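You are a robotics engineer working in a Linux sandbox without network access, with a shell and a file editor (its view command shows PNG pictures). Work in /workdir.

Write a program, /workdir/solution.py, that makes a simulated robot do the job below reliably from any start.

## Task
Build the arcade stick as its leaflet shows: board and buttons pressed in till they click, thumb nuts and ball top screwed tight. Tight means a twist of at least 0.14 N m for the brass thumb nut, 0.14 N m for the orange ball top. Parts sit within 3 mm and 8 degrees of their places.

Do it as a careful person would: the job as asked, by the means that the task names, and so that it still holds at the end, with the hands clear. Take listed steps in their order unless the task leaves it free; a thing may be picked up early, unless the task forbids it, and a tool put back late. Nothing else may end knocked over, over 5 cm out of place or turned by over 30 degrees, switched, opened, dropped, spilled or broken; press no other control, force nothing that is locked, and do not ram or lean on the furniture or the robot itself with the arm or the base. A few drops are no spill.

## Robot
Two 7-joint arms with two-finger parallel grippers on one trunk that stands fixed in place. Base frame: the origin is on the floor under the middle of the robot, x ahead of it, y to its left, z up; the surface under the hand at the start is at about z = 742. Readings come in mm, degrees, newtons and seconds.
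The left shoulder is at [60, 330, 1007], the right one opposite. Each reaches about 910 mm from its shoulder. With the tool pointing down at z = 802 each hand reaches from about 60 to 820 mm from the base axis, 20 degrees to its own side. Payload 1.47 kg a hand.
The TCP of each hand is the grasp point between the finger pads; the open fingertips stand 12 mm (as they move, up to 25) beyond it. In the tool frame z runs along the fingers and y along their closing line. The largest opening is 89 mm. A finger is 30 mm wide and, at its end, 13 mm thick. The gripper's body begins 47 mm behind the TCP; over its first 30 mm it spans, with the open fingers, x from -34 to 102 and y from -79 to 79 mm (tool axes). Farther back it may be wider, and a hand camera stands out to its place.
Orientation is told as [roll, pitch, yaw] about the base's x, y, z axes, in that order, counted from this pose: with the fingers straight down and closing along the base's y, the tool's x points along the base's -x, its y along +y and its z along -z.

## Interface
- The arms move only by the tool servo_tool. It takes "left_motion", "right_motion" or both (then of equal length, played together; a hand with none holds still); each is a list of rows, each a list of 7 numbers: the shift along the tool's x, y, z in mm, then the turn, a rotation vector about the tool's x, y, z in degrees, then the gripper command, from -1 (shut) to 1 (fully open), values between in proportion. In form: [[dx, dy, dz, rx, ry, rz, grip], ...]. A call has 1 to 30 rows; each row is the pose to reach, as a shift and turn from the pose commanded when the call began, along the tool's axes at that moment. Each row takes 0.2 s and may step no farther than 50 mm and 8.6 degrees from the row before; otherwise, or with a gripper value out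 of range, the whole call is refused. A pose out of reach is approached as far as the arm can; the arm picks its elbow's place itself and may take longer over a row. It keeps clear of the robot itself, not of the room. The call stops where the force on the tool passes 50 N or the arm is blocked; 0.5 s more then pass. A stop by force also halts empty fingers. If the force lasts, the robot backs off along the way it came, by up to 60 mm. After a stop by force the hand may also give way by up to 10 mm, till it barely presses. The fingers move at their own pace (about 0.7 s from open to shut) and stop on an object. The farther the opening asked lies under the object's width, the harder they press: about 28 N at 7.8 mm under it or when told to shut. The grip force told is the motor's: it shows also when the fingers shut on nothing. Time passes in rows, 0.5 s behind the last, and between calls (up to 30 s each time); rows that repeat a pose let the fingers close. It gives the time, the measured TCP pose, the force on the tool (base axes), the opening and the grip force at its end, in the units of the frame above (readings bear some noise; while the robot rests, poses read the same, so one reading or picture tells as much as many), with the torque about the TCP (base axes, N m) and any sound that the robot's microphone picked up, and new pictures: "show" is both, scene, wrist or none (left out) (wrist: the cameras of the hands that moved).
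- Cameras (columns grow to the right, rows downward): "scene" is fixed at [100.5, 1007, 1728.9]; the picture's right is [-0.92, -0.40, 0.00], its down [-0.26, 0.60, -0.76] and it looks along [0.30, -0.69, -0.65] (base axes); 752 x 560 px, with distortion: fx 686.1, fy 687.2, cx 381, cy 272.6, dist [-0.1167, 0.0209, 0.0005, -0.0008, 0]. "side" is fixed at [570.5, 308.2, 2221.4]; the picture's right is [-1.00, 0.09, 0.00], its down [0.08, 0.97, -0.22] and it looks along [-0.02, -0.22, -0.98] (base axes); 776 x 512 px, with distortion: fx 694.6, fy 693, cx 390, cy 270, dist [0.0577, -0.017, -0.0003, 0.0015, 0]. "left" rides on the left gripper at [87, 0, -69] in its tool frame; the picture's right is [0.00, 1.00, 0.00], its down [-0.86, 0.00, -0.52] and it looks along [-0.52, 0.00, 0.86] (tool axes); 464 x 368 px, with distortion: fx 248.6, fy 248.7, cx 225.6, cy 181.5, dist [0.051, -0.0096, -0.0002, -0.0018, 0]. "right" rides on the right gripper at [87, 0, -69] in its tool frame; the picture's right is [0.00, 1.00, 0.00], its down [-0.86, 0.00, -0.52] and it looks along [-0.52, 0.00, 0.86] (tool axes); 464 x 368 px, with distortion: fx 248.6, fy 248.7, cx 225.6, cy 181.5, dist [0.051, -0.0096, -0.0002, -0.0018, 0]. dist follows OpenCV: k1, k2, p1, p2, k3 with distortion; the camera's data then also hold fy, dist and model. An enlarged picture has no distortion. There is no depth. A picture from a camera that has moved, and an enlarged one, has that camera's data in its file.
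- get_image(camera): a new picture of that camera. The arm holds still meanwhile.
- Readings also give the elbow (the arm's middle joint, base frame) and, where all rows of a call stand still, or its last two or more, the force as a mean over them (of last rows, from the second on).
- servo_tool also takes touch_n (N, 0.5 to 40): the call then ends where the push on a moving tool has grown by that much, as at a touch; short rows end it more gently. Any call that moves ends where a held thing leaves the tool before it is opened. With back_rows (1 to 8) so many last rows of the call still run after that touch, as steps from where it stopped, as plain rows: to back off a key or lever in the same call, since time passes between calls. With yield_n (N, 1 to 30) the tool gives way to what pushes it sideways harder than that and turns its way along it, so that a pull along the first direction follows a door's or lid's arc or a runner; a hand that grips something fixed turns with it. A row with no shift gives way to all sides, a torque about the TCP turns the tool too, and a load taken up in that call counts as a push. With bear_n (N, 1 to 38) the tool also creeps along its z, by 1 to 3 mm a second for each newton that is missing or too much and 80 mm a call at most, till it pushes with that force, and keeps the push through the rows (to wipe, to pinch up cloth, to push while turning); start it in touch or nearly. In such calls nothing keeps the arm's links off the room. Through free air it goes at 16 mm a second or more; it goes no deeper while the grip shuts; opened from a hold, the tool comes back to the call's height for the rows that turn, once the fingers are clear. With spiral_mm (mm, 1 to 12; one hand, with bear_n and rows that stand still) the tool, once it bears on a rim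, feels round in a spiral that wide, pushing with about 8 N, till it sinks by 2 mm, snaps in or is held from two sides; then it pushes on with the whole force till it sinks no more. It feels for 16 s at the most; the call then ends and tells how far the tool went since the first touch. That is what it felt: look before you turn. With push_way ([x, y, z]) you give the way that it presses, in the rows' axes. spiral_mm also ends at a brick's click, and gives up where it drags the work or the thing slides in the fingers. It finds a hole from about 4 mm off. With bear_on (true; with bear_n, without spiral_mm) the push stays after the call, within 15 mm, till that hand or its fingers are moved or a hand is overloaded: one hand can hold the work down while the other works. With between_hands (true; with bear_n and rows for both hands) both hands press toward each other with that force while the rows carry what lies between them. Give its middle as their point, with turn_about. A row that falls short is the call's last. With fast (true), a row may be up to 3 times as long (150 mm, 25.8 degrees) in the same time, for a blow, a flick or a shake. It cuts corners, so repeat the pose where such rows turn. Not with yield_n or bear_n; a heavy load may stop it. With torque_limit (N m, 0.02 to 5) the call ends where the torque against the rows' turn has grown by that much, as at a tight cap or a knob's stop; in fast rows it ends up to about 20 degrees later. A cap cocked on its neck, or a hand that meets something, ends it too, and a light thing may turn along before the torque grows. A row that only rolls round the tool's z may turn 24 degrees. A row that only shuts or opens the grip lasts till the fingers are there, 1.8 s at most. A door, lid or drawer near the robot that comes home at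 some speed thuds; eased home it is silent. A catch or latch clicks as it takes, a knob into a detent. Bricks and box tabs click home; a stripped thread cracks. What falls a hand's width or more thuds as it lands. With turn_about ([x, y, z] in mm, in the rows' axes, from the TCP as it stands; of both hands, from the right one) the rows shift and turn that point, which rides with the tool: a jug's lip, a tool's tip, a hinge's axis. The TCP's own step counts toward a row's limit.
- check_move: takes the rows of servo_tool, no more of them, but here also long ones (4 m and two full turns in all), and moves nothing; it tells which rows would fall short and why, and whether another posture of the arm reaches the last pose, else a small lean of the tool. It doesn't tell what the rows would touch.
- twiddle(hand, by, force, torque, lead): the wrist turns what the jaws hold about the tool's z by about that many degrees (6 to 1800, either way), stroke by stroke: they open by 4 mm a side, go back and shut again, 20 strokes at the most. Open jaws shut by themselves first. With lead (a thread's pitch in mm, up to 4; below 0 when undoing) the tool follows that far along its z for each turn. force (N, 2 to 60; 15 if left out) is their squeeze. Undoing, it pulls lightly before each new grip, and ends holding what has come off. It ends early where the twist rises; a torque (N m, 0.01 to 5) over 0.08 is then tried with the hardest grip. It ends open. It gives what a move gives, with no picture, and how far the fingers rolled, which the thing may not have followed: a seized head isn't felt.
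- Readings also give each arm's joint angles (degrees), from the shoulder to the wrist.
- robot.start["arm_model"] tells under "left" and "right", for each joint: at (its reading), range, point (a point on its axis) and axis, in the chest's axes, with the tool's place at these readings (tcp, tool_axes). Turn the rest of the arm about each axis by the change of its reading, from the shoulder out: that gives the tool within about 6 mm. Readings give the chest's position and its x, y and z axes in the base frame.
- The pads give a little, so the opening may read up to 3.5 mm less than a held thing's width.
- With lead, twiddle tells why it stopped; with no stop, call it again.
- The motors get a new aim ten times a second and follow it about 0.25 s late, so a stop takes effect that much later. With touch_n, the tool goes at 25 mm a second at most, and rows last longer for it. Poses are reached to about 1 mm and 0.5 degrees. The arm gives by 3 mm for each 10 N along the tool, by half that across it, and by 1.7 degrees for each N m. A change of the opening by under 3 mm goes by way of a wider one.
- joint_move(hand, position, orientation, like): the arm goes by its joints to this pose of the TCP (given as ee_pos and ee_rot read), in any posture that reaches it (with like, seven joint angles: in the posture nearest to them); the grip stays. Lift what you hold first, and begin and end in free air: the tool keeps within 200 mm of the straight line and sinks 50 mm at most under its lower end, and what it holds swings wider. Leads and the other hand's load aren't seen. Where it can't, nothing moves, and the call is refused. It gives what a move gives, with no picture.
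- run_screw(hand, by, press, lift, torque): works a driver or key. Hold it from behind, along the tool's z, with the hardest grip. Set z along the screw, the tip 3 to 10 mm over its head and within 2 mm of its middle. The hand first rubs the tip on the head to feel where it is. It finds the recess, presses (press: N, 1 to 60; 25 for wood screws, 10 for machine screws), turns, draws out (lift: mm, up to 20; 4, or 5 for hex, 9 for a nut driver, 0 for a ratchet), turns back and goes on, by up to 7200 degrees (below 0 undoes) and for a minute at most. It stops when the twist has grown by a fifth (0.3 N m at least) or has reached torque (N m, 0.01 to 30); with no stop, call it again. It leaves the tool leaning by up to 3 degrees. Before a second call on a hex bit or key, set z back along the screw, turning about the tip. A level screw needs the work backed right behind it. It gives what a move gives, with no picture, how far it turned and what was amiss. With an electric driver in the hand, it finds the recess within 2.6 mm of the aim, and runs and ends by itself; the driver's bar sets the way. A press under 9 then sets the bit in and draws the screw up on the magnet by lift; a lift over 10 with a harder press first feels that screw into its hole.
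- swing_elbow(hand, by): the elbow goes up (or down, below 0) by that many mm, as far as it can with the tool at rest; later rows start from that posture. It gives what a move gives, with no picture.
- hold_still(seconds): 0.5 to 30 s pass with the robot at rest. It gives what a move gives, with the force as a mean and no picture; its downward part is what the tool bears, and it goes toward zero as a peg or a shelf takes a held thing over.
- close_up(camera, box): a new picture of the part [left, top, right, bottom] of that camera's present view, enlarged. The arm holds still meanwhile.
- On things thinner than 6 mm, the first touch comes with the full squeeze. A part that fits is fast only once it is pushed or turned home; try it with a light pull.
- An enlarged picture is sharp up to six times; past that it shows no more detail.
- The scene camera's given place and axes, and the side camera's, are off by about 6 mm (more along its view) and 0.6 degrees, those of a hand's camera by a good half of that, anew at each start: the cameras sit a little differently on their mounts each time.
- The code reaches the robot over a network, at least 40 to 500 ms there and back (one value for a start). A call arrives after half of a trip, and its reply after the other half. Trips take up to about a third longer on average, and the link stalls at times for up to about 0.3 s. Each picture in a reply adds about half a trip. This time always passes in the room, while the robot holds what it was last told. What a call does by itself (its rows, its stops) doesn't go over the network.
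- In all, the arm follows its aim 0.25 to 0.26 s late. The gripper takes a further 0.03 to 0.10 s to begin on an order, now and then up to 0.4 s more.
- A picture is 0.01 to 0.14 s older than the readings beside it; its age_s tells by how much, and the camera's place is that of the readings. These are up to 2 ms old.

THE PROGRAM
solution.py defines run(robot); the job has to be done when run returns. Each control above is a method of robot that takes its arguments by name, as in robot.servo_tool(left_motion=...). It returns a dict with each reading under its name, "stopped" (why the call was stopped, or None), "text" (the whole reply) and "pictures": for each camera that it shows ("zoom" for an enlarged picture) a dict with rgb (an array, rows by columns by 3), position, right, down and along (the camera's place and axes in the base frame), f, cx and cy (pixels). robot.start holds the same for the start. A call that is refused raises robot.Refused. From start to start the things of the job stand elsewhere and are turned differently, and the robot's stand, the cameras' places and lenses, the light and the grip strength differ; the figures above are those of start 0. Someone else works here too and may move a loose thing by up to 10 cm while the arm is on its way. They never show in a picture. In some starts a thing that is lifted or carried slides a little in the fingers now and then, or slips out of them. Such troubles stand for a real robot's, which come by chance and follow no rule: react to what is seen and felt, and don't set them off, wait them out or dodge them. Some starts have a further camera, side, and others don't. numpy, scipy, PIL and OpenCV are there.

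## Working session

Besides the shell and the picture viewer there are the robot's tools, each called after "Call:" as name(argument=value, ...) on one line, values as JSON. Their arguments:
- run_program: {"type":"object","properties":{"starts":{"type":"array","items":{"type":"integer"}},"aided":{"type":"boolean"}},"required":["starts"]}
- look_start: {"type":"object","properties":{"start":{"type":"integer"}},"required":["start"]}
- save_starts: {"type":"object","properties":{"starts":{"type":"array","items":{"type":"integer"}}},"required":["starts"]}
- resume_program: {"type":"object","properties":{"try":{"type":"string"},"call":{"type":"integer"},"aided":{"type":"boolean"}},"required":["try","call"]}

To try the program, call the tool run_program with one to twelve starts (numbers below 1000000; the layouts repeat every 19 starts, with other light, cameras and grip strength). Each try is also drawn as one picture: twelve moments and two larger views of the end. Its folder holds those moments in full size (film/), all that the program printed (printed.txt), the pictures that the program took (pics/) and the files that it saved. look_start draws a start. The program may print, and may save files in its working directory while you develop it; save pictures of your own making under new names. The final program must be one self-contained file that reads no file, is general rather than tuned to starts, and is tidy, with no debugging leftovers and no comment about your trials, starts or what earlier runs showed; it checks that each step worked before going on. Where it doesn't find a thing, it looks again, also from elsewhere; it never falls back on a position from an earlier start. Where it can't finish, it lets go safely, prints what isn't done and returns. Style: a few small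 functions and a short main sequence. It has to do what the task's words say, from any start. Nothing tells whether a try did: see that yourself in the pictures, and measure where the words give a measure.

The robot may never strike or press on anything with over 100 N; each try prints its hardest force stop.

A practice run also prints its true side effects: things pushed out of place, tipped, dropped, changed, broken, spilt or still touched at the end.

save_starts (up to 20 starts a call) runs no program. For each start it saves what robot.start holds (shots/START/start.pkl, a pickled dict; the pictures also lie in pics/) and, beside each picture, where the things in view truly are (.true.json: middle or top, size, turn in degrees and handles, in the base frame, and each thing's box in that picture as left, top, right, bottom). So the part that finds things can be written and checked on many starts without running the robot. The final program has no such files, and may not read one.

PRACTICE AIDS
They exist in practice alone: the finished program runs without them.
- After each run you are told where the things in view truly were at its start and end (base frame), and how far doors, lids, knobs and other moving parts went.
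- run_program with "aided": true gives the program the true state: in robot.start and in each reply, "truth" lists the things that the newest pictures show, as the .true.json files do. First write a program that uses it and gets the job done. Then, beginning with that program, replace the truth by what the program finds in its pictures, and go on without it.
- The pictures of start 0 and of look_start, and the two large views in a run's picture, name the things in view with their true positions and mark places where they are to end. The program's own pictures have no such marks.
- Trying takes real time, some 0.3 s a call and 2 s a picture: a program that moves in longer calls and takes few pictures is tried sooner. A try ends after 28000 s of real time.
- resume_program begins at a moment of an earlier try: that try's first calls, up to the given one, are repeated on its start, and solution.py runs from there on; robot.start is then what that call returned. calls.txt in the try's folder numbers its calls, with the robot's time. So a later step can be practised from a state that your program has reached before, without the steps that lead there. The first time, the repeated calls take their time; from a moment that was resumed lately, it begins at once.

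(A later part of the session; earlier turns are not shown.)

Call:
run_program(starts=[0,3,6,7,8,14,4,12,13,5,16,18])

```text
start 0: the program ran to its end; ended at 2719 s after 1096 calls; force stops 0; side effects: none; picture: runs/018_start0/film.png
truly, at the start (base frame, mm): arcade stick case middle [375.0, -163.0, 775.0], turned -90.0 degrees; lever unit middle [523.0, -57.0, 783.0], turned -90.0 degrees; top panel middle [380.0, 115.0, 763.0], turned -90.0 degrees; orange shaft sleeve middle [458.0, 290.0, 757.0], turned 15.0 degrees; black dust washer middle [575.0, 148.0, 763.0], turned 90.0 degrees; green encoder board middle [567.0, 62.0, 766.0], turned -90.0 degrees; brass thumb nut middle [665.0, 253.0, 748.0], turned 161.0 degrees; brass thumb nut middle [531.0, 306.0, 750.0], turned 68.0 degrees; brass thumb nut middle [400.0, 278.0, 748.0], turned -171.0 degrees; brass thumb nut middle [671.0, 324.0, 748.0], turned -62.0 degrees; red arcade button middle [718.0, -419.0, 759.0], turned 163.0 degrees; red arcade button middle [583.0, -352.0, 759.0], turned -109.0 degrees; yellow arcade button middle [598.0, -104.0, 759.0], turned 165.0 degrees; yellow arcade button middle [517.0, -363.0, 759.0], turned 47.0 degrees; green arcade button middle [555.0, -185.0, 759.0], turned 87.0 degrees; green arcade button middle [624.0, -281.0, 759.0], turned -156.0 degrees
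truly, at the end (base frame, mm): arcade stick case middle [374.0, -162.0, 775.0], turned -89.0 degrees; lever unit middle [369.0, -82.0, 790.0], turned -178.0 degrees; top panel middle [375.0, -163.0, 793.0], turned -89.0 degrees; orange shaft sleeve middle [370.0, -83.0, 806.0], turned -34.0 degrees; black dust washer middle [370.0, -83.0, 796.0], turned -44.0 degrees; green encoder board middle [383.0, -202.0, 760.0], turned -89.0 degrees; brass thumb nut middle [305.0, -45.0, 801.0], turned 28.0 degrees; brass thumb nut middle [444.0, -280.0, 801.0], turned -40.0 degrees; brass thumb nut middle [441.0, -44.0, 801.0], turned 130.0 degrees; brass thumb nut middle [308.0, -281.0, 801.0], turned 102.0 degrees; red arcade button middle [342.0, -154.0, 787.0], turned 179.0 degrees; red arcade button middle [380.0, -153.0, 787.0], turned -18.0 degrees; yellow arcade button middle [394.0, -189.0, 787.0], turned 120.0 degrees; yellow arcade button middle [356.0, -189.0, 787.0], turned 120.0 degrees; green arcade button middle [395.0, -225.0, 787.0], turned 100.0 degrees; green arcade button middle [357.0, -225.0, 787.0], turned 55.0 degrees
Looking again: something is in the way of the fingers at the blue button.
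Looking again: something is in the way of the fingers at the blue button.
Looking again: no blue button is in sight.
skipped 14 blue button KeyError('enough')
The arcade stick is built.

start 3: the program ran to its end; ended at 2593 s after 1180 calls; force stops 0; side effects: none; picture: runs/018_start3/film.png
truly, at the start (base frame, mm): arcade stick case middle [376.0, -121.0, 775.0], turned -91.0 degrees; lever unit middle [546.0, -116.0, 783.0], turned 4.0 degrees; top panel middle [348.0, 173.0, 763.0], turned -98.0 degrees; orange shaft sleeve middle [494.0, 177.0, 765.0], turned -83.0 degrees; black dust washer middle [575.0, 248.0, 763.0], turned 90.0 degrees; green encoder board middle [567.0, 162.0, 766.0], turned -90.0 degrees; brass thumb nut middle [586.0, 384.0, 756.0], turned 150.0 degrees; brass thumb nut middle [620.0, 338.0, 748.0], turned 112.0 degrees; brass thumb nut middle [435.0, 364.0, 748.0], turned -167.0 degrees; brass thumb nut middle [631.0, 204.0, 748.0], turned -57.0 degrees; red arcade button middle [500.0, 75.0, 759.0], turned -69.0 degrees; red arcade button middle [625.0, -112.0, 759.0], turned 78.0 degrees; yellow arcade button middle [587.0, -16.0, 759.0], turned -35.0 degrees; yellow arcade button middle [442.0, -309.0, 759.0], turned -6.0 degrees; green arcade button middle [630.0, -197.0, 759.0], turned -99.0 degrees; green arcade button middle [679.0, -311.0, 759.0], turned 113.0 degrees
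truly, at the end (base frame, mm): arcade stick case middle [375.0, -121.0, 775.0], turned -91.0 degrees; lever unit middle [372.0, -40.0, 790.0], turned 0.0 degrees; top panel middle [374.0, -121.0, 793.0], turned -91.0 degrees; orange shaft sleeve middle [372.0, -40.0, 806.0], turned -16.0 degrees; black dust washer middle [373.0, -40.0, 796.0], turned -60.0 degrees; green encoder board middle [382.0, -161.0, 760.0], turned -91.0 degrees; brass thumb nut middle [305.0, -237.0, 801.0], turned -4.0 degrees; brass thumb nut middle [441.0, -240.0, 801.0], turned -53.0 degrees; brass thumb nut middle [445.0, -4.0, 801.0], turned 40.0 degrees; brass thumb nut middle [309.0, -1.0, 801.0], turned -144.0 degrees; red arcade button middle [342.0, -111.0, 787.0], turned -11.0 degrees; red arcade button middle [380.0, -111.0, 787.0], turned 48.0 degrees; yellow arcade button middle [355.0, -147.0, 787.0], turned -73.0 degrees; yellow arcade button middle [393.0, -147.0, 787.0], turned 54.0 degrees; green arcade button middle [392.0, -183.0, 787.0], turned 5.0 degrees; green arcade button middle [354.0, -183.0, 787.0], turned 94.0 degrees
Looking again: the thumb nut has slipped out.
Looking again: the sleeve isn't held as it should be.
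The arcade stick is built.

start 6: the program ran to its end; ended at 2909 s after 1331 calls; force stops 0; side effects: none; picture: runs/018_start6/film.png
truly, at the start (base frame, mm): arcade stick case middle [424.0, -134.0, 775.0], turned -93.0 degrees; lever unit middle [664.0, -39.0, 783.0], turned -85.0 degrees; top panel middle [419.0, 203.0, 763.0], turned -85.0 degrees; orange shaft sleeve middle [621.0, 244.0, 765.0], turned 177.0 degrees; black dust washer middle [625.0, 198.0, 763.0], turned 90.0 degrees; green encoder board middle [617.0, 112.0, 766.0], turned -90.0 degrees; brass thumb nut middle [614.0, 282.0, 756.0], turned 17.0 degrees; brass thumb nut middle [702.0, 197.0, 748.0], turned -22.0 degrees; brass thumb nut middle [726.0, 292.0, 748.0], turned 174.0 degrees; brass thumb nut middle [636.0, 381.0, 748.0], turned -127.0 degrees; red arcade button middle [655.0, -119.0, 759.0], turned -171.0 degrees; red arcade button middle [707.0, -191.0, 759.0], turned -101.0 degrees; yellow arcade button middle [571.0, -33.0, 759.0], turned -179.0 degrees; yellow arcade button middle [569.0, -223.0, 759.0], turned 36.0 degrees; green arcade button middle [730.0, -295.0, 759.0], turned 117.0 degrees; green arcade button middle [556.0, -294.0, 759.0], turned -103.0 degrees
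truly, at the end (base frame, mm): arcade stick case middle [421.0, -135.0, 775.0], turned -94.0 degrees; lever unit middle [423.0, -55.0, 790.0], turned 177.0 degrees; top panel middle [421.0, -135.0, 793.0], turned -94.0 degrees; orange shaft sleeve middle [423.0, -54.0, 806.0], turned 140.0 degrees; black dust washer middle [423.0, -54.0, 796.0], turned -34.0 degrees; green encoder board middle [426.0, -175.0, 760.0], turned -94.0 degrees; brass thumb nut middle [498.0, -22.0, 801.0], turned -48.0 degrees; brass thumb nut middle [480.0, -258.0, 801.0], turned 174.0 degrees; brass thumb nut middle [344.0, -247.0, 801.0], turned -34.0 degrees; brass thumb nut middle [362.0, -12.0, 801.0], turned 65.0 degrees; red arcade button middle [427.0, -125.0, 787.0], turned 169.0 degrees; red arcade button middle [389.0, -122.0, 787.0], turned -88.0 degrees; yellow arcade button middle [438.0, -162.0, 787.0], turned -125.0 degrees; yellow arcade button middle [400.0, -159.0, 787.0], turned 110.0 degrees; green arcade button middle [397.0, -195.0, 787.0], turned -141.0 degrees; green arcade button middle [435.0, -198.0, 787.0], turned -78.0 degrees
Looking again: the thumb nut has slipped out.
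Looking again: the thumb nut isn't held as it should be.
Looking again: the left hand didn't get there: stopped in row 1 (left hand): the held thing left the tool; the commanded pose is now the measured one.
Looking again: the case has moved.
Looking again: the case has moved.
The arcade stick is built.

start 7: the program ran to its end; ended at 3058 s after 1270 calls; force stops 0; side effects: none; picture: runs/018_start7/film.png
truly, at the start (base frame, mm): arcade stick case middle [375.0, -125.0, 775.0], turned -87.0 degrees; lever unit middle [518.0, 22.0, 783.0], turned 104.0 degrees; top panel middle [385.0, 194.0, 763.0], turned -90.0 degrees; orange shaft sleeve middle [714.0, 293.0, 757.0], turned -4.0 degrees; black dust washer middle [575.0, 198.0, 763.0], turned 90.0 degrees; green encoder board middle [567.0, 112.0, 766.0], turned -90.0 degrees; brass thumb nut middle [444.0, 373.0, 748.0], turned -71.0 degrees; brass thumb nut middle [614.0, 375.0, 748.0], turned 98.0 degrees; brass thumb nut middle [650.0, 288.0, 748.0], turned 36.0 degrees; brass thumb nut middle [559.0, -48.0, 748.0], turned 118.0 degrees; red arcade button middle [573.0, -249.0, 759.0], turned 99.0 degrees; red arcade button middle [628.0, -34.0, 759.0], turned -147.0 degrees; yellow arcade button middle [635.0, -165.0, 759.0], turned -24.0 degrees; yellow arcade button middle [585.0, -363.0, 759.0], turned 119.0 degrees; green arcade button middle [492.0, -298.0, 759.0], turned -47.0 degrees; green arcade button middle [579.0, -112.0, 759.0], turned 172.0 degrees
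truly, at the end (base frame, mm): arcade stick case middle [374.0, -124.0, 775.0], turned -88.0 degrees; lever unit middle [367.0, -45.0, 790.0], turned -177.0 degrees; top panel middle [373.0, -124.0, 793.0], turned -88.0 degrees; orange shaft sleeve middle [367.0, -44.0, 806.0], turned -142.0 degrees; black dust washer middle [367.0, -44.0, 796.0], turned 48.0 degrees; green encoder board middle [384.0, -164.0, 760.0], turned -88.0 degrees; brass thumb nut middle [311.0, -245.0, 801.0], turned 110.0 degrees; brass thumb nut middle [447.0, -239.0, 801.0], turned -15.0 degrees; brass thumb nut middle [301.0, -9.0, 801.0], turned -118.0 degrees; brass thumb nut middle [437.0, -4.0, 801.0], turned 134.0 degrees; red arcade button middle [378.0, -114.0, 787.0], turned 118.0 degrees; red arcade button middle [340.0, -116.0, 787.0], turned 169.0 degrees; yellow arcade button middle [394.0, -150.0, 787.0], turned -81.0 degrees; yellow arcade button middle [356.0, -151.0, 787.0], turned -174.0 degrees; green arcade button middle [395.0, -186.0, 787.0], turned -25.0 degrees; green arcade button middle [357.0, -187.0, 787.0], turned -141.0 degrees
Looking again: the left hand didn't get there: stopped in row 14 (left hand): the held thing left the tool; the commanded pose is now the measured one.
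Looking again: the case has moved.
Looking again: no blue button is in sight.
Looking again: no blue button is in sight.
skipped 14 blue button KeyError('enough')
Looking again: the case has moved.
Looking again: no white button is in sight.
Looking again: no white button is in sight.
skipped 16 white button KeyError('enough')
time up at step 19

start 8: the program ran to its end; ended at 2865 s after 1219 calls; force stops 0; side effects: none; picture: runs/018_start8/film.png
truly, at the start (base frame, mm): arcade stick case middle [407.0, -296.0, 775.0], turned -89.0 degrees; lever unit middle [592.0, -121.0, 783.0], turned -86.0 degrees; top panel middle [421.0, 9.0, 763.0], turned -88.0 degrees; orange shaft sleeve middle [629.0, 260.0, 757.0], turned 127.0 degrees; black dust washer middle [625.0, 48.0, 763.0], turned 90.0 degrees; green encoder board middle [617.0, -38.0, 766.0], turned -90.0 degrees; brass thumb nut middle [648.0, 108.0, 756.0], turned 30.0 degrees; brass thumb nut middle [502.0, 184.0, 748.0], turned 71.0 degrees; brass thumb nut middle [755.0, 157.0, 748.0], turned 46.0 degrees; brass thumb nut middle [510.0, 235.0, 748.0], turned 66.0 degrees; red arcade button middle [576.0, -314.0, 759.0], turned 136.0 degrees; red arcade button middle [402.0, -508.0, 759.0], turned 81.0 degrees; yellow arcade button middle [676.0, -362.0, 759.0], turned 92.0 degrees; yellow arcade button middle [715.0, -433.0, 759.0], turned 144.0 degrees; green arcade button middle [563.0, -497.0, 759.0], turned 165.0 degrees; green arcade button middle [586.0, -225.0, 759.0], turned -153.0 degrees
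truly, at the end (base frame, mm): arcade stick case middle [407.0, -296.0, 775.0], turned -89.0 degrees; lever unit middle [401.0, -216.0, 790.0], turned -88.0 degrees; top panel middle [408.0, -296.0, 793.0], turned -89.0 degrees; orange shaft sleeve middle [401.0, -216.0, 806.0], turned 82.0 degrees; black dust washer middle [402.0, -216.0, 796.0], turned -44.0 degrees; green encoder board middle [416.0, -336.0, 760.0], turned -88.0 degrees; brass thumb nut middle [478.0, -413.0, 801.0], turned -50.0 degrees; brass thumb nut middle [473.0, -177.0, 801.0], turned 24.0 degrees; brass thumb nut middle [342.0, -416.0, 801.0], turned -86.0 degrees; brass thumb nut middle [337.0, -180.0, 801.0], turned -98.0 degrees; red arcade button middle [413.0, -286.0, 787.0], turned -179.0 degrees; red arcade button middle [375.0, -287.0, 787.0], turned 121.0 degrees; yellow arcade button middle [428.0, -322.0, 787.0], turned -177.0 degrees; yellow arcade button middle [390.0, -323.0, 787.0], turned -97.0 degrees; green arcade button middle [390.0, -359.0, 787.0], turned 120.0 degrees; green arcade button middle [428.0, -358.0, 787.0], turned -126.0 degrees
Looking again: something is in the way of the fingers at the blue button.
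Looking again: no blue button is in sight.
Looking again: no blue button is in sight.
skipped 14 blue button KeyError('enough')
Looking again: the left hand didn't get there: stopped in row 4 (left hand): the force on the tool changed by as much as was asked; the commanded pose now lies on the row's line, as far along as the tool got.
The arcade stick is built.

start 14: the program ran to its end; ended at 3103 s after 1251 calls; force stops 0; side effects: none; picture: runs/018_start14/film.png
truly, at the start (base frame, mm): arcade stick case middle [317.0, -189.0, 775.0], turned 97.0 degrees; lever unit middle [499.0, -21.0, 783.0], turned -85.0 degrees; top panel middle [288.0, 152.0, 763.0], turned -90.0 degrees; orange shaft sleeve middle [661.0, 241.0, 757.0], turned -161.0 degrees; black dust washer middle [525.0, 148.0, 763.0], turned 90.0 degrees; green encoder board middle [517.0, 62.0, 766.0], turned -90.0 degrees; brass thumb nut middle [462.0, 183.0, 756.0], turned 89.0 degrees; brass thumb nut middle [469.0, 78.0, 756.0], turned 59.0 degrees; brass thumb nut middle [621.0, 348.0, 748.0], turned -13.0 degrees; brass thumb nut middle [576.0, 40.0, 748.0], turned -26.0 degrees; red arcade button middle [471.0, -226.0, 759.0], turned 102.0 degrees; red arcade button middle [516.0, -313.0, 759.0], turned -100.0 degrees; yellow arcade button middle [524.0, -155.0, 759.0], turned 109.0 degrees; yellow arcade button middle [461.0, -292.0, 759.0], turned -170.0 degrees; green arcade button middle [341.0, -373.0, 759.0], turned -29.0 degrees; green arcade button middle [566.0, -61.0, 759.0], turned 73.0 degrees
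truly, at the end (base frame, mm): arcade stick case middle [316.0, -189.0, 775.0], turned 98.0 degrees; lever unit middle [330.0, -269.0, 790.0], turned -82.0 degrees; top panel middle [317.0, -189.0, 793.0], turned 98.0 degrees; orange shaft sleeve middle [330.0, -269.0, 806.0], turned -94.0 degrees; black dust washer middle [525.0, 149.0, 763.0], turned 90.0 degrees; green encoder board middle [303.0, -151.0, 760.0], turned 98.0 degrees; brass thumb nut middle [368.0, -63.0, 801.0], turned -175.0 degrees; brass thumb nut middle [233.0, -82.0, 801.0], turned 67.0 degrees; brass thumb nut middle [399.0, -297.0, 801.0], turned -97.0 degrees; brass thumb nut middle [265.0, -315.0, 801.0], turned -54.0 degrees; red arcade button middle [351.0, -194.0, 787.0], turned -132.0 degrees; red arcade button middle [313.0, -199.0, 787.0], turned -20.0 degrees; yellow arcade button middle [332.0, -160.0, 787.0], turned 177.0 degrees; yellow arcade button middle [294.0, -165.0, 787.0], turned -89.0 degrees; green arcade button middle [327.0, -125.0, 787.0], turned 11.0 degrees; green arcade button middle [290.0, -130.0, 787.0], turned 82.0 degrees
Looking again: the top panel has slipped out.
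Looking again: the top panel has slipped out.
Looking again: the case has moved.
Looking again: no white button is in sight.
Looking again: no white button is in sight.
skipped 16 white button KeyError('enough')
time up at step 18

start 4: the program ran to its end; ended at 2034 s after 1039 calls; force stops 0; side effects: none; picture: runs/018_start4/film.png
truly, at the start (base frame, mm): arcade stick case middle [465.0, -231.0, 775.0], turned -94.0 degrees; lever unit middle [635.0, -82.0, 783.0], turned -112.0 degrees; top panel middle [449.0, 94.0, 763.0], turned -90.0 degrees; orange shaft sleeve middle [518.0, 253.0, 757.0], turned 149.0 degrees; black dust washer middle [675.0, 98.0, 763.0], turned 90.0 degrees; green encoder board middle [667.0, 12.0, 766.0], turned -90.0 degrees; brass thumb nut middle [766.0, 226.0, 748.0], turned 154.0 degrees; brass thumb nut middle [744.0, 136.0, 748.0], turned -30.0 degrees; brass thumb nut middle [612.0, 294.0, 748.0], turned -157.0 degrees; brass thumb nut middle [622.0, 163.0, 756.0], turned -92.0 degrees; red arcade button middle [741.0, 31.0, 759.0], turned -81.0 degrees; red arcade button middle [826.0, -306.0, 759.0], turned 44.0 degrees; yellow arcade button middle [640.0, -267.0, 759.0], turned 49.0 degrees; yellow arcade button middle [517.0, -421.0, 759.0], turned -78.0 degrees; green arcade button middle [730.0, -401.0, 759.0], turned 11.0 degrees; green arcade button middle [656.0, -337.0, 759.0], turned 40.0 degrees
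truly, at the end (base frame, mm): arcade stick case middle [464.0, -230.0, 775.0], turned -94.0 degrees; lever unit middle [465.0, -150.0, 790.0], turned -3.0 degrees; top panel middle [463.0, -230.0, 794.0], turned -94.0 degrees; orange shaft sleeve middle [465.0, -150.0, 806.0], turned 118.0 degrees; black dust washer middle [464.0, -150.0, 796.0], turned -4.0 degrees; green encoder board middle [469.0, -271.0, 760.0], turned -94.0 degrees; brass thumb nut middle [524.0, -352.0, 806.0], turned 49.0 degrees; brass thumb nut middle [389.0, -344.0, 806.0], turned -168.0 degrees; brass thumb nut middle [539.0, -117.0, 801.0], turned 65.0 degrees; brass thumb nut middle [403.0, -108.0, 806.0], turned -170.0 degrees; red arcade button middle [469.0, -221.0, 787.0], turned 169.0 degrees; red arcade button middle [431.0, -218.0, 787.0], turned 114.0 degrees; yellow arcade button middle [480.0, -257.0, 787.0], turned 107.0 degrees; yellow arcade button middle [442.0, -255.0, 787.0], turned -67.0 degrees; green arcade button middle [440.0, -291.0, 787.0], turned 140.0 degrees; green arcade button middle [478.0, -293.0, 787.0], turned 5.0 degrees
Looking again: the dust washer isn't where it was expected.
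The arcade stick is built.

start 12: the program ran to its end; ended at 1862 s after 966 calls; force stops 0; side effects: none; picture: runs/018_start12/film.png
truly, at the start (base frame, mm): arcade stick case middle [322.0, -209.0, 775.0], turned 81.0 degrees; lever unit middle [475.0, 20.0, 783.0], turned 40.0 degrees; top panel middle [324.0, 187.0, 763.0], turned -83.0 degrees; orange shaft sleeve middle [359.0, 381.0, 757.0], turned -78.0 degrees; black dust washer middle [524.0, 213.0, 763.0], turned 90.0 degrees; green encoder board middle [515.0, 127.0, 766.0], turned -90.0 degrees; brass thumb nut middle [503.0, 275.0, 756.0], turned -154.0 degrees; brass thumb nut middle [733.0, 323.0, 748.0], turned 33.0 degrees; brass thumb nut middle [626.0, 311.0, 748.0], turned 109.0 degrees; brass thumb nut middle [468.0, 216.0, 756.0], turned -103.0 degrees; red arcade button middle [607.0, -285.0, 759.0], turned 97.0 degrees; red arcade button middle [474.0, -214.0, 759.0], turned -152.0 degrees; yellow arcade button middle [392.0, -4.0, 759.0], turned -177.0 degrees; yellow arcade button middle [548.0, -243.0, 759.0], turned -152.0 degrees; green arcade button middle [610.0, -230.0, 759.0], turned 17.0 degrees; green arcade button middle [310.0, 0.0, 759.0], turned -156.0 degrees
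truly, at the end (base frame, mm): arcade stick case middle [322.0, -209.0, 775.0], turned 81.0 degrees; lever unit middle [314.0, -289.0, 790.0], turned -8.0 degrees; top panel middle [322.0, -209.0, 794.0], turned 81.0 degrees; orange shaft sleeve middle [314.0, -289.0, 806.0], turned -176.0 degrees; black dust washer middle [313.0, -288.0, 796.0], turned 36.0 degrees; green encoder board middle [321.0, -168.0, 760.0], turned 81.0 degrees; brass thumb nut middle [273.0, -82.0, 806.0], turned -177.0 degrees; brass thumb nut middle [408.0, -103.0, 806.0], turned 157.0 degrees; brass thumb nut middle [237.0, -315.0, 801.0], turned 148.0 degrees; brass thumb nut middle [371.0, -336.0, 806.0], turned 174.0 degrees; red arcade button middle [353.0, -224.0, 787.0], turned 133.0 degrees; red arcade button middle [316.0, -218.0, 787.0], turned -149.0 degrees; yellow arcade button middle [345.0, -186.0, 787.0], turned -142.0 degrees; yellow arcade button middle [308.0, -180.0, 787.0], turned -85.0 degrees; green arcade button middle [351.0, -151.0, 787.0], turned 156.0 degrees; green arcade button middle [313.0, -145.0, 787.0], turned -118.0 degrees
Looking again: the thumb nut has slipped out.
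The arcade stick is built.

start 13: the program ran to its end; ended at 2388 s after 1140 calls; force stops 0; side effects: none; picture: runs/018_start13/film.png
truly, at the start (base frame, mm): arcade stick case middle [332.0, -62.0, 775.0], turned 90.0 degrees; lever unit middle [477.0, 50.0, 783.0], turned -85.0 degrees; top panel middle [309.0, 225.0, 763.0], turned -97.0 degrees; orange shaft sleeve middle [573.0, 279.0, 757.0], turned -60.0 degrees; black dust washer middle [525.0, 248.0, 763.0], turned 90.0 degrees; green encoder board middle [517.0, 162.0, 766.0], turned -90.0 degrees; brass thumb nut middle [613.0, 318.0, 748.0], turned 54.0 degrees; brass thumb nut middle [447.0, 188.0, 756.0], turned -97.0 degrees; brass thumb nut middle [461.0, 446.0, 748.0], turned -72.0 degrees; brass thumb nut middle [562.0, 324.0, 753.0], turned -88.0 degrees; red arcade button middle [459.0, -271.0, 759.0], turned 94.0 degrees; red arcade button middle [651.0, -225.0, 759.0], turned 136.0 degrees; yellow arcade button middle [552.0, 83.0, 759.0], turned -136.0 degrees; yellow arcade button middle [522.0, -140.0, 759.0], turned -131.0 degrees; green arcade button middle [466.0, -44.0, 759.0], turned 153.0 degrees; green arcade button middle [455.0, -195.0, 759.0], turned -86.0 degrees
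truly, at the end (base frame, mm): arcade stick case middle [332.0, -62.0, 775.0], turned 90.0 degrees; lever unit middle [335.0, -142.0, 790.0], turned -180.0 degrees; top panel middle [331.0, -62.0, 794.0], turned 90.0 degrees; orange shaft sleeve middle [335.0, -142.0, 806.0], turned 153.0 degrees; black dust washer middle [335.0, -142.0, 796.0], turned -45.0 degrees; green encoder board middle [324.0, -22.0, 760.0], turned 90.0 degrees; brass thumb nut middle [263.0, -180.0, 801.0], turned 154.0 degrees; brass thumb nut middle [264.0, 56.0, 806.0], turned -143.0 degrees; brass thumb nut middle [399.0, -181.0, 806.0], turned -161.0 degrees; brass thumb nut middle [400.0, 55.0, 806.0], turned 120.0 degrees; red arcade button middle [326.0, -72.0, 787.0], turned 152.0 degrees; red arcade button middle [364.0, -72.0, 787.0], turned -15.0 degrees; yellow arcade button middle [350.0, -36.0, 787.0], turned -162.0 degrees; yellow arcade button middle [312.0, -36.0, 787.0], turned -53.0 degrees; green arcade button middle [350.0, 0.0, 787.0], turned -118.0 degrees; green arcade button middle [312.0, 0.0, 787.0], turned 20.0 degrees
Looking again: the top panel has slipped out.
Looking again: no green button is in sight.
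Looking again: the white button has moved.
The arcade stick is built.

start 5: the program ran to its end; ended at 2367 s after 1267 calls; force stops 0; side effects: none; picture: runs/018_start5/film.png
truly, at the start (base frame, mm): arcade stick case middle [363.0, -236.0, 775.0], turned 85.0 degrees; lever unit middle [518.0, -98.0, 783.0], turned -6.0 degrees; top panel middle [382.0, 64.0, 763.0], turned -90.0 degrees; orange shaft sleeve middle [522.0, 21.0, 765.0], turned 65.0 degrees; black dust washer middle [569.0, 111.0, 763.0], turned 91.0 degrees; green encoder board middle [562.0, 24.0, 766.0], turned -89.0 degrees; brass thumb nut middle [556.0, 199.0, 756.0], turned 33.0 degrees; brass thumb nut middle [626.0, 131.0, 748.0], turned -84.0 degrees; brass thumb nut middle [689.0, 220.0, 748.0], turned -116.0 degrees; brass thumb nut middle [509.0, 118.0, 756.0], turned 93.0 degrees; red arcade button middle [709.0, -367.0, 759.0], turned -57.0 degrees; red arcade button middle [633.0, -506.0, 759.0], turned 13.0 degrees; yellow arcade button middle [561.0, -179.0, 759.0], turned 85.0 degrees; yellow arcade button middle [606.0, -437.0, 759.0], turned -112.0 degrees; green arcade button middle [540.0, -403.0, 759.0], turned 83.0 degrees; green arcade button middle [632.0, -170.0, 759.0], turned 98.0 degrees
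truly, at the end (base frame, mm): arcade stick case middle [362.0, -236.0, 775.0], turned 85.0 degrees; lever unit middle [359.0, -316.0, 790.0], turned -4.0 degrees; top panel middle [363.0, -237.0, 794.0], turned 85.0 degrees; orange shaft sleeve middle [359.0, -316.0, 806.0], turned 14.0 degrees; black dust washer middle [358.0, -316.0, 796.0], turned 74.0 degrees; green encoder board middle [357.0, -196.0, 760.0], turned 86.0 degrees; brass thumb nut middle [305.0, -113.0, 806.0], turned -75.0 degrees; brass thumb nut middle [283.0, -348.0, 801.0], turned -116.0 degrees; brass thumb nut middle [419.0, -360.0, 806.0], turned 100.0 degrees; brass thumb nut middle [440.0, -125.0, 806.0], turned -1.0 degrees; red arcade button middle [357.0, -247.0, 787.0], turned 39.0 degrees; red arcade button middle [394.0, -250.0, 787.0], turned 113.0 degrees; yellow arcade button middle [346.0, -209.0, 787.0], turned 69.0 degrees; yellow arcade button middle [384.0, -213.0, 787.0], turned -106.0 degrees; green arcade button middle [349.0, -174.0, 787.0], turned 167.0 degrees; green arcade button middle [387.0, -177.0, 787.0], turned 109.0 degrees
Looking again: the case has moved.
Looking again: no white button is in sight.
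Looking again: no white button is in sight.
skipped 16 white button KeyError('enough')
Looking again: the case has moved.
The arcade stick is built.

start 16: the program ran to its end; ended at 1862 s after 966 calls; force stops 0; side effects: none; picture: runs/018_start16/film.png
truly, at the start (base frame, mm): arcade stick case middle [367.0, -131.0, 775.0], turned -94.0 degrees; lever unit middle [602.0, 26.0, 783.0], turned 13.0 degrees; top panel middle [340.0, 171.0, 763.0], turned -90.0 degrees; orange shaft sleeve middle [554.0, 395.0, 757.0], turned -172.0 degrees; black dust washer middle [575.0, 198.0, 763.0], turned 90.0 degrees; green encoder board middle [567.0, 112.0, 766.0], turned -90.0 degrees; brass thumb nut middle [642.0, 210.0, 748.0], turned -66.0 degrees; brass thumb nut middle [500.0, 124.0, 756.0], turned -129.0 degrees; brass thumb nut middle [657.0, 311.0, 748.0], turned -162.0 degrees; brass thumb nut middle [505.0, 343.0, 756.0], turned -156.0 degrees; red arcade button middle [624.0, -373.0, 759.0], turned 63.0 degrees; red arcade button middle [341.0, -322.0, 759.0], turned -177.0 degrees; yellow arcade button middle [537.0, -51.0, 759.0], turned 57.0 degrees; yellow arcade button middle [653.0, -250.0, 759.0], turned 144.0 degrees; green arcade button middle [462.0, -336.0, 759.0], turned -9.0 degrees; green arcade button middle [518.0, 34.0, 759.0], turned -157.0 degrees
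truly, at the end (base frame, mm): arcade stick case middle [366.0, -131.0, 775.0], turned -94.0 degrees; lever unit middle [368.0, -51.0, 790.0], turned -3.0 degrees; top panel middle [366.0, -132.0, 794.0], turned -94.0 degrees; orange shaft sleeve middle [368.0, -51.0, 806.0], turned 122.0 degrees; black dust washer middle [368.0, -51.0, 796.0], turned -19.0 degrees; green encoder board middle [372.0, -172.0, 760.0], turned -94.0 degrees; brass thumb nut middle [442.0, -18.0, 801.0], turned 136.0 degrees; brass thumb nut middle [290.0, -244.0, 806.0], turned 144.0 degrees; brass thumb nut middle [307.0, -9.0, 806.0], turned 122.0 degrees; brass thumb nut middle [426.0, -254.0, 806.0], turned 84.0 degrees; red arcade button middle [334.0, -120.0, 787.0], turned 165.0 degrees; red arcade button middle [372.0, -122.0, 787.0], turned -136.0 degrees; yellow arcade button middle [345.0, -156.0, 787.0], turned 111.0 degrees; yellow arcade button middle [383.0, -159.0, 787.0], turned 124.0 degrees; green arcade button middle [343.0, -192.0, 787.0], turned 21.0 degrees; green arcade button middle [381.0, -195.0, 787.0], turned -113.0 degrees
Looking again: the thumb nut has slipped out.
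The arcade stick is built.

start 18: the program ran to its end; ended at 1784 s after 998 calls; force stops 0; side effects: none; picture: runs/018_start18/film.png
truly, at the start (base frame, mm): arcade stick case middle [419.0, -71.0, 775.0], turned -94.0 degrees; lever unit middle [568.0, 60.0, 783.0], turned -88.0 degrees; top panel middle [432.0, 221.0, 763.0], turned -91.0 degrees; orange shaft sleeve middle [701.0, 151.0, 757.0], turned 43.0 degrees; black dust washer middle [625.0, 248.0, 763.0], turned 90.0 degrees; green encoder board middle [617.0, 162.0, 766.0], turned -90.0 degrees; brass thumb nut middle [699.0, 253.0, 748.0], turned -85.0 degrees; brass thumb nut middle [568.0, 436.0, 748.0], turned -158.0 degrees; brass thumb nut middle [630.0, 338.0, 756.0], turned 127.0 degrees; brass thumb nut middle [708.0, 374.0, 748.0], turned 10.0 degrees; red arcade button middle [683.0, 107.0, 759.0], turned 3.0 degrees; red arcade button middle [609.0, -80.0, 759.0], turned -78.0 degrees; yellow arcade button middle [566.0, -133.0, 759.0], turned 87.0 degrees; yellow arcade button middle [681.0, -228.0, 759.0], turned 114.0 degrees; green arcade button middle [684.0, -323.0, 759.0], turned 170.0 degrees; green arcade button middle [660.0, 42.0, 759.0], turned -42.0 degrees
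truly, at the end (base frame, mm): arcade stick case middle [418.0, -71.0, 775.0], turned -94.0 degrees; lever unit middle [420.0, 9.0, 790.0], turned 177.0 degrees; top panel middle [418.0, -70.0, 794.0], turned -94.0 degrees; orange shaft sleeve middle [420.0, 9.0, 806.0], turned 53.0 degrees; black dust washer middle [420.0, 9.0, 796.0], turned -20.0 degrees; green encoder board middle [423.0, -111.0, 760.0], turned -95.0 degrees; brass thumb nut middle [341.0, -183.0, 806.0], turned -88.0 degrees; brass thumb nut middle [495.0, 42.0, 801.0], turned 83.0 degrees; brass thumb nut middle [359.0, 52.0, 806.0], turned 11.0 degrees; brass thumb nut middle [477.0, -194.0, 806.0], turned -112.0 degrees; red arcade button middle [385.0, -58.0, 787.0], turned 33.0 degrees; red arcade button middle [423.0, -61.0, 787.0], turned -55.0 degrees; yellow arcade button middle [435.0, -97.0, 787.0], turned 83.0 degrees; yellow arcade button middle [397.0, -95.0, 787.0], turned -110.0 degrees; green arcade button middle [432.0, -133.0, 787.0], turned -88.0 degrees; green arcade button middle [394.0, -130.0, 787.0], turned -16.0 degrees
Looking again: the thumb nut has slipped out.
The arcade stick is built.
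```

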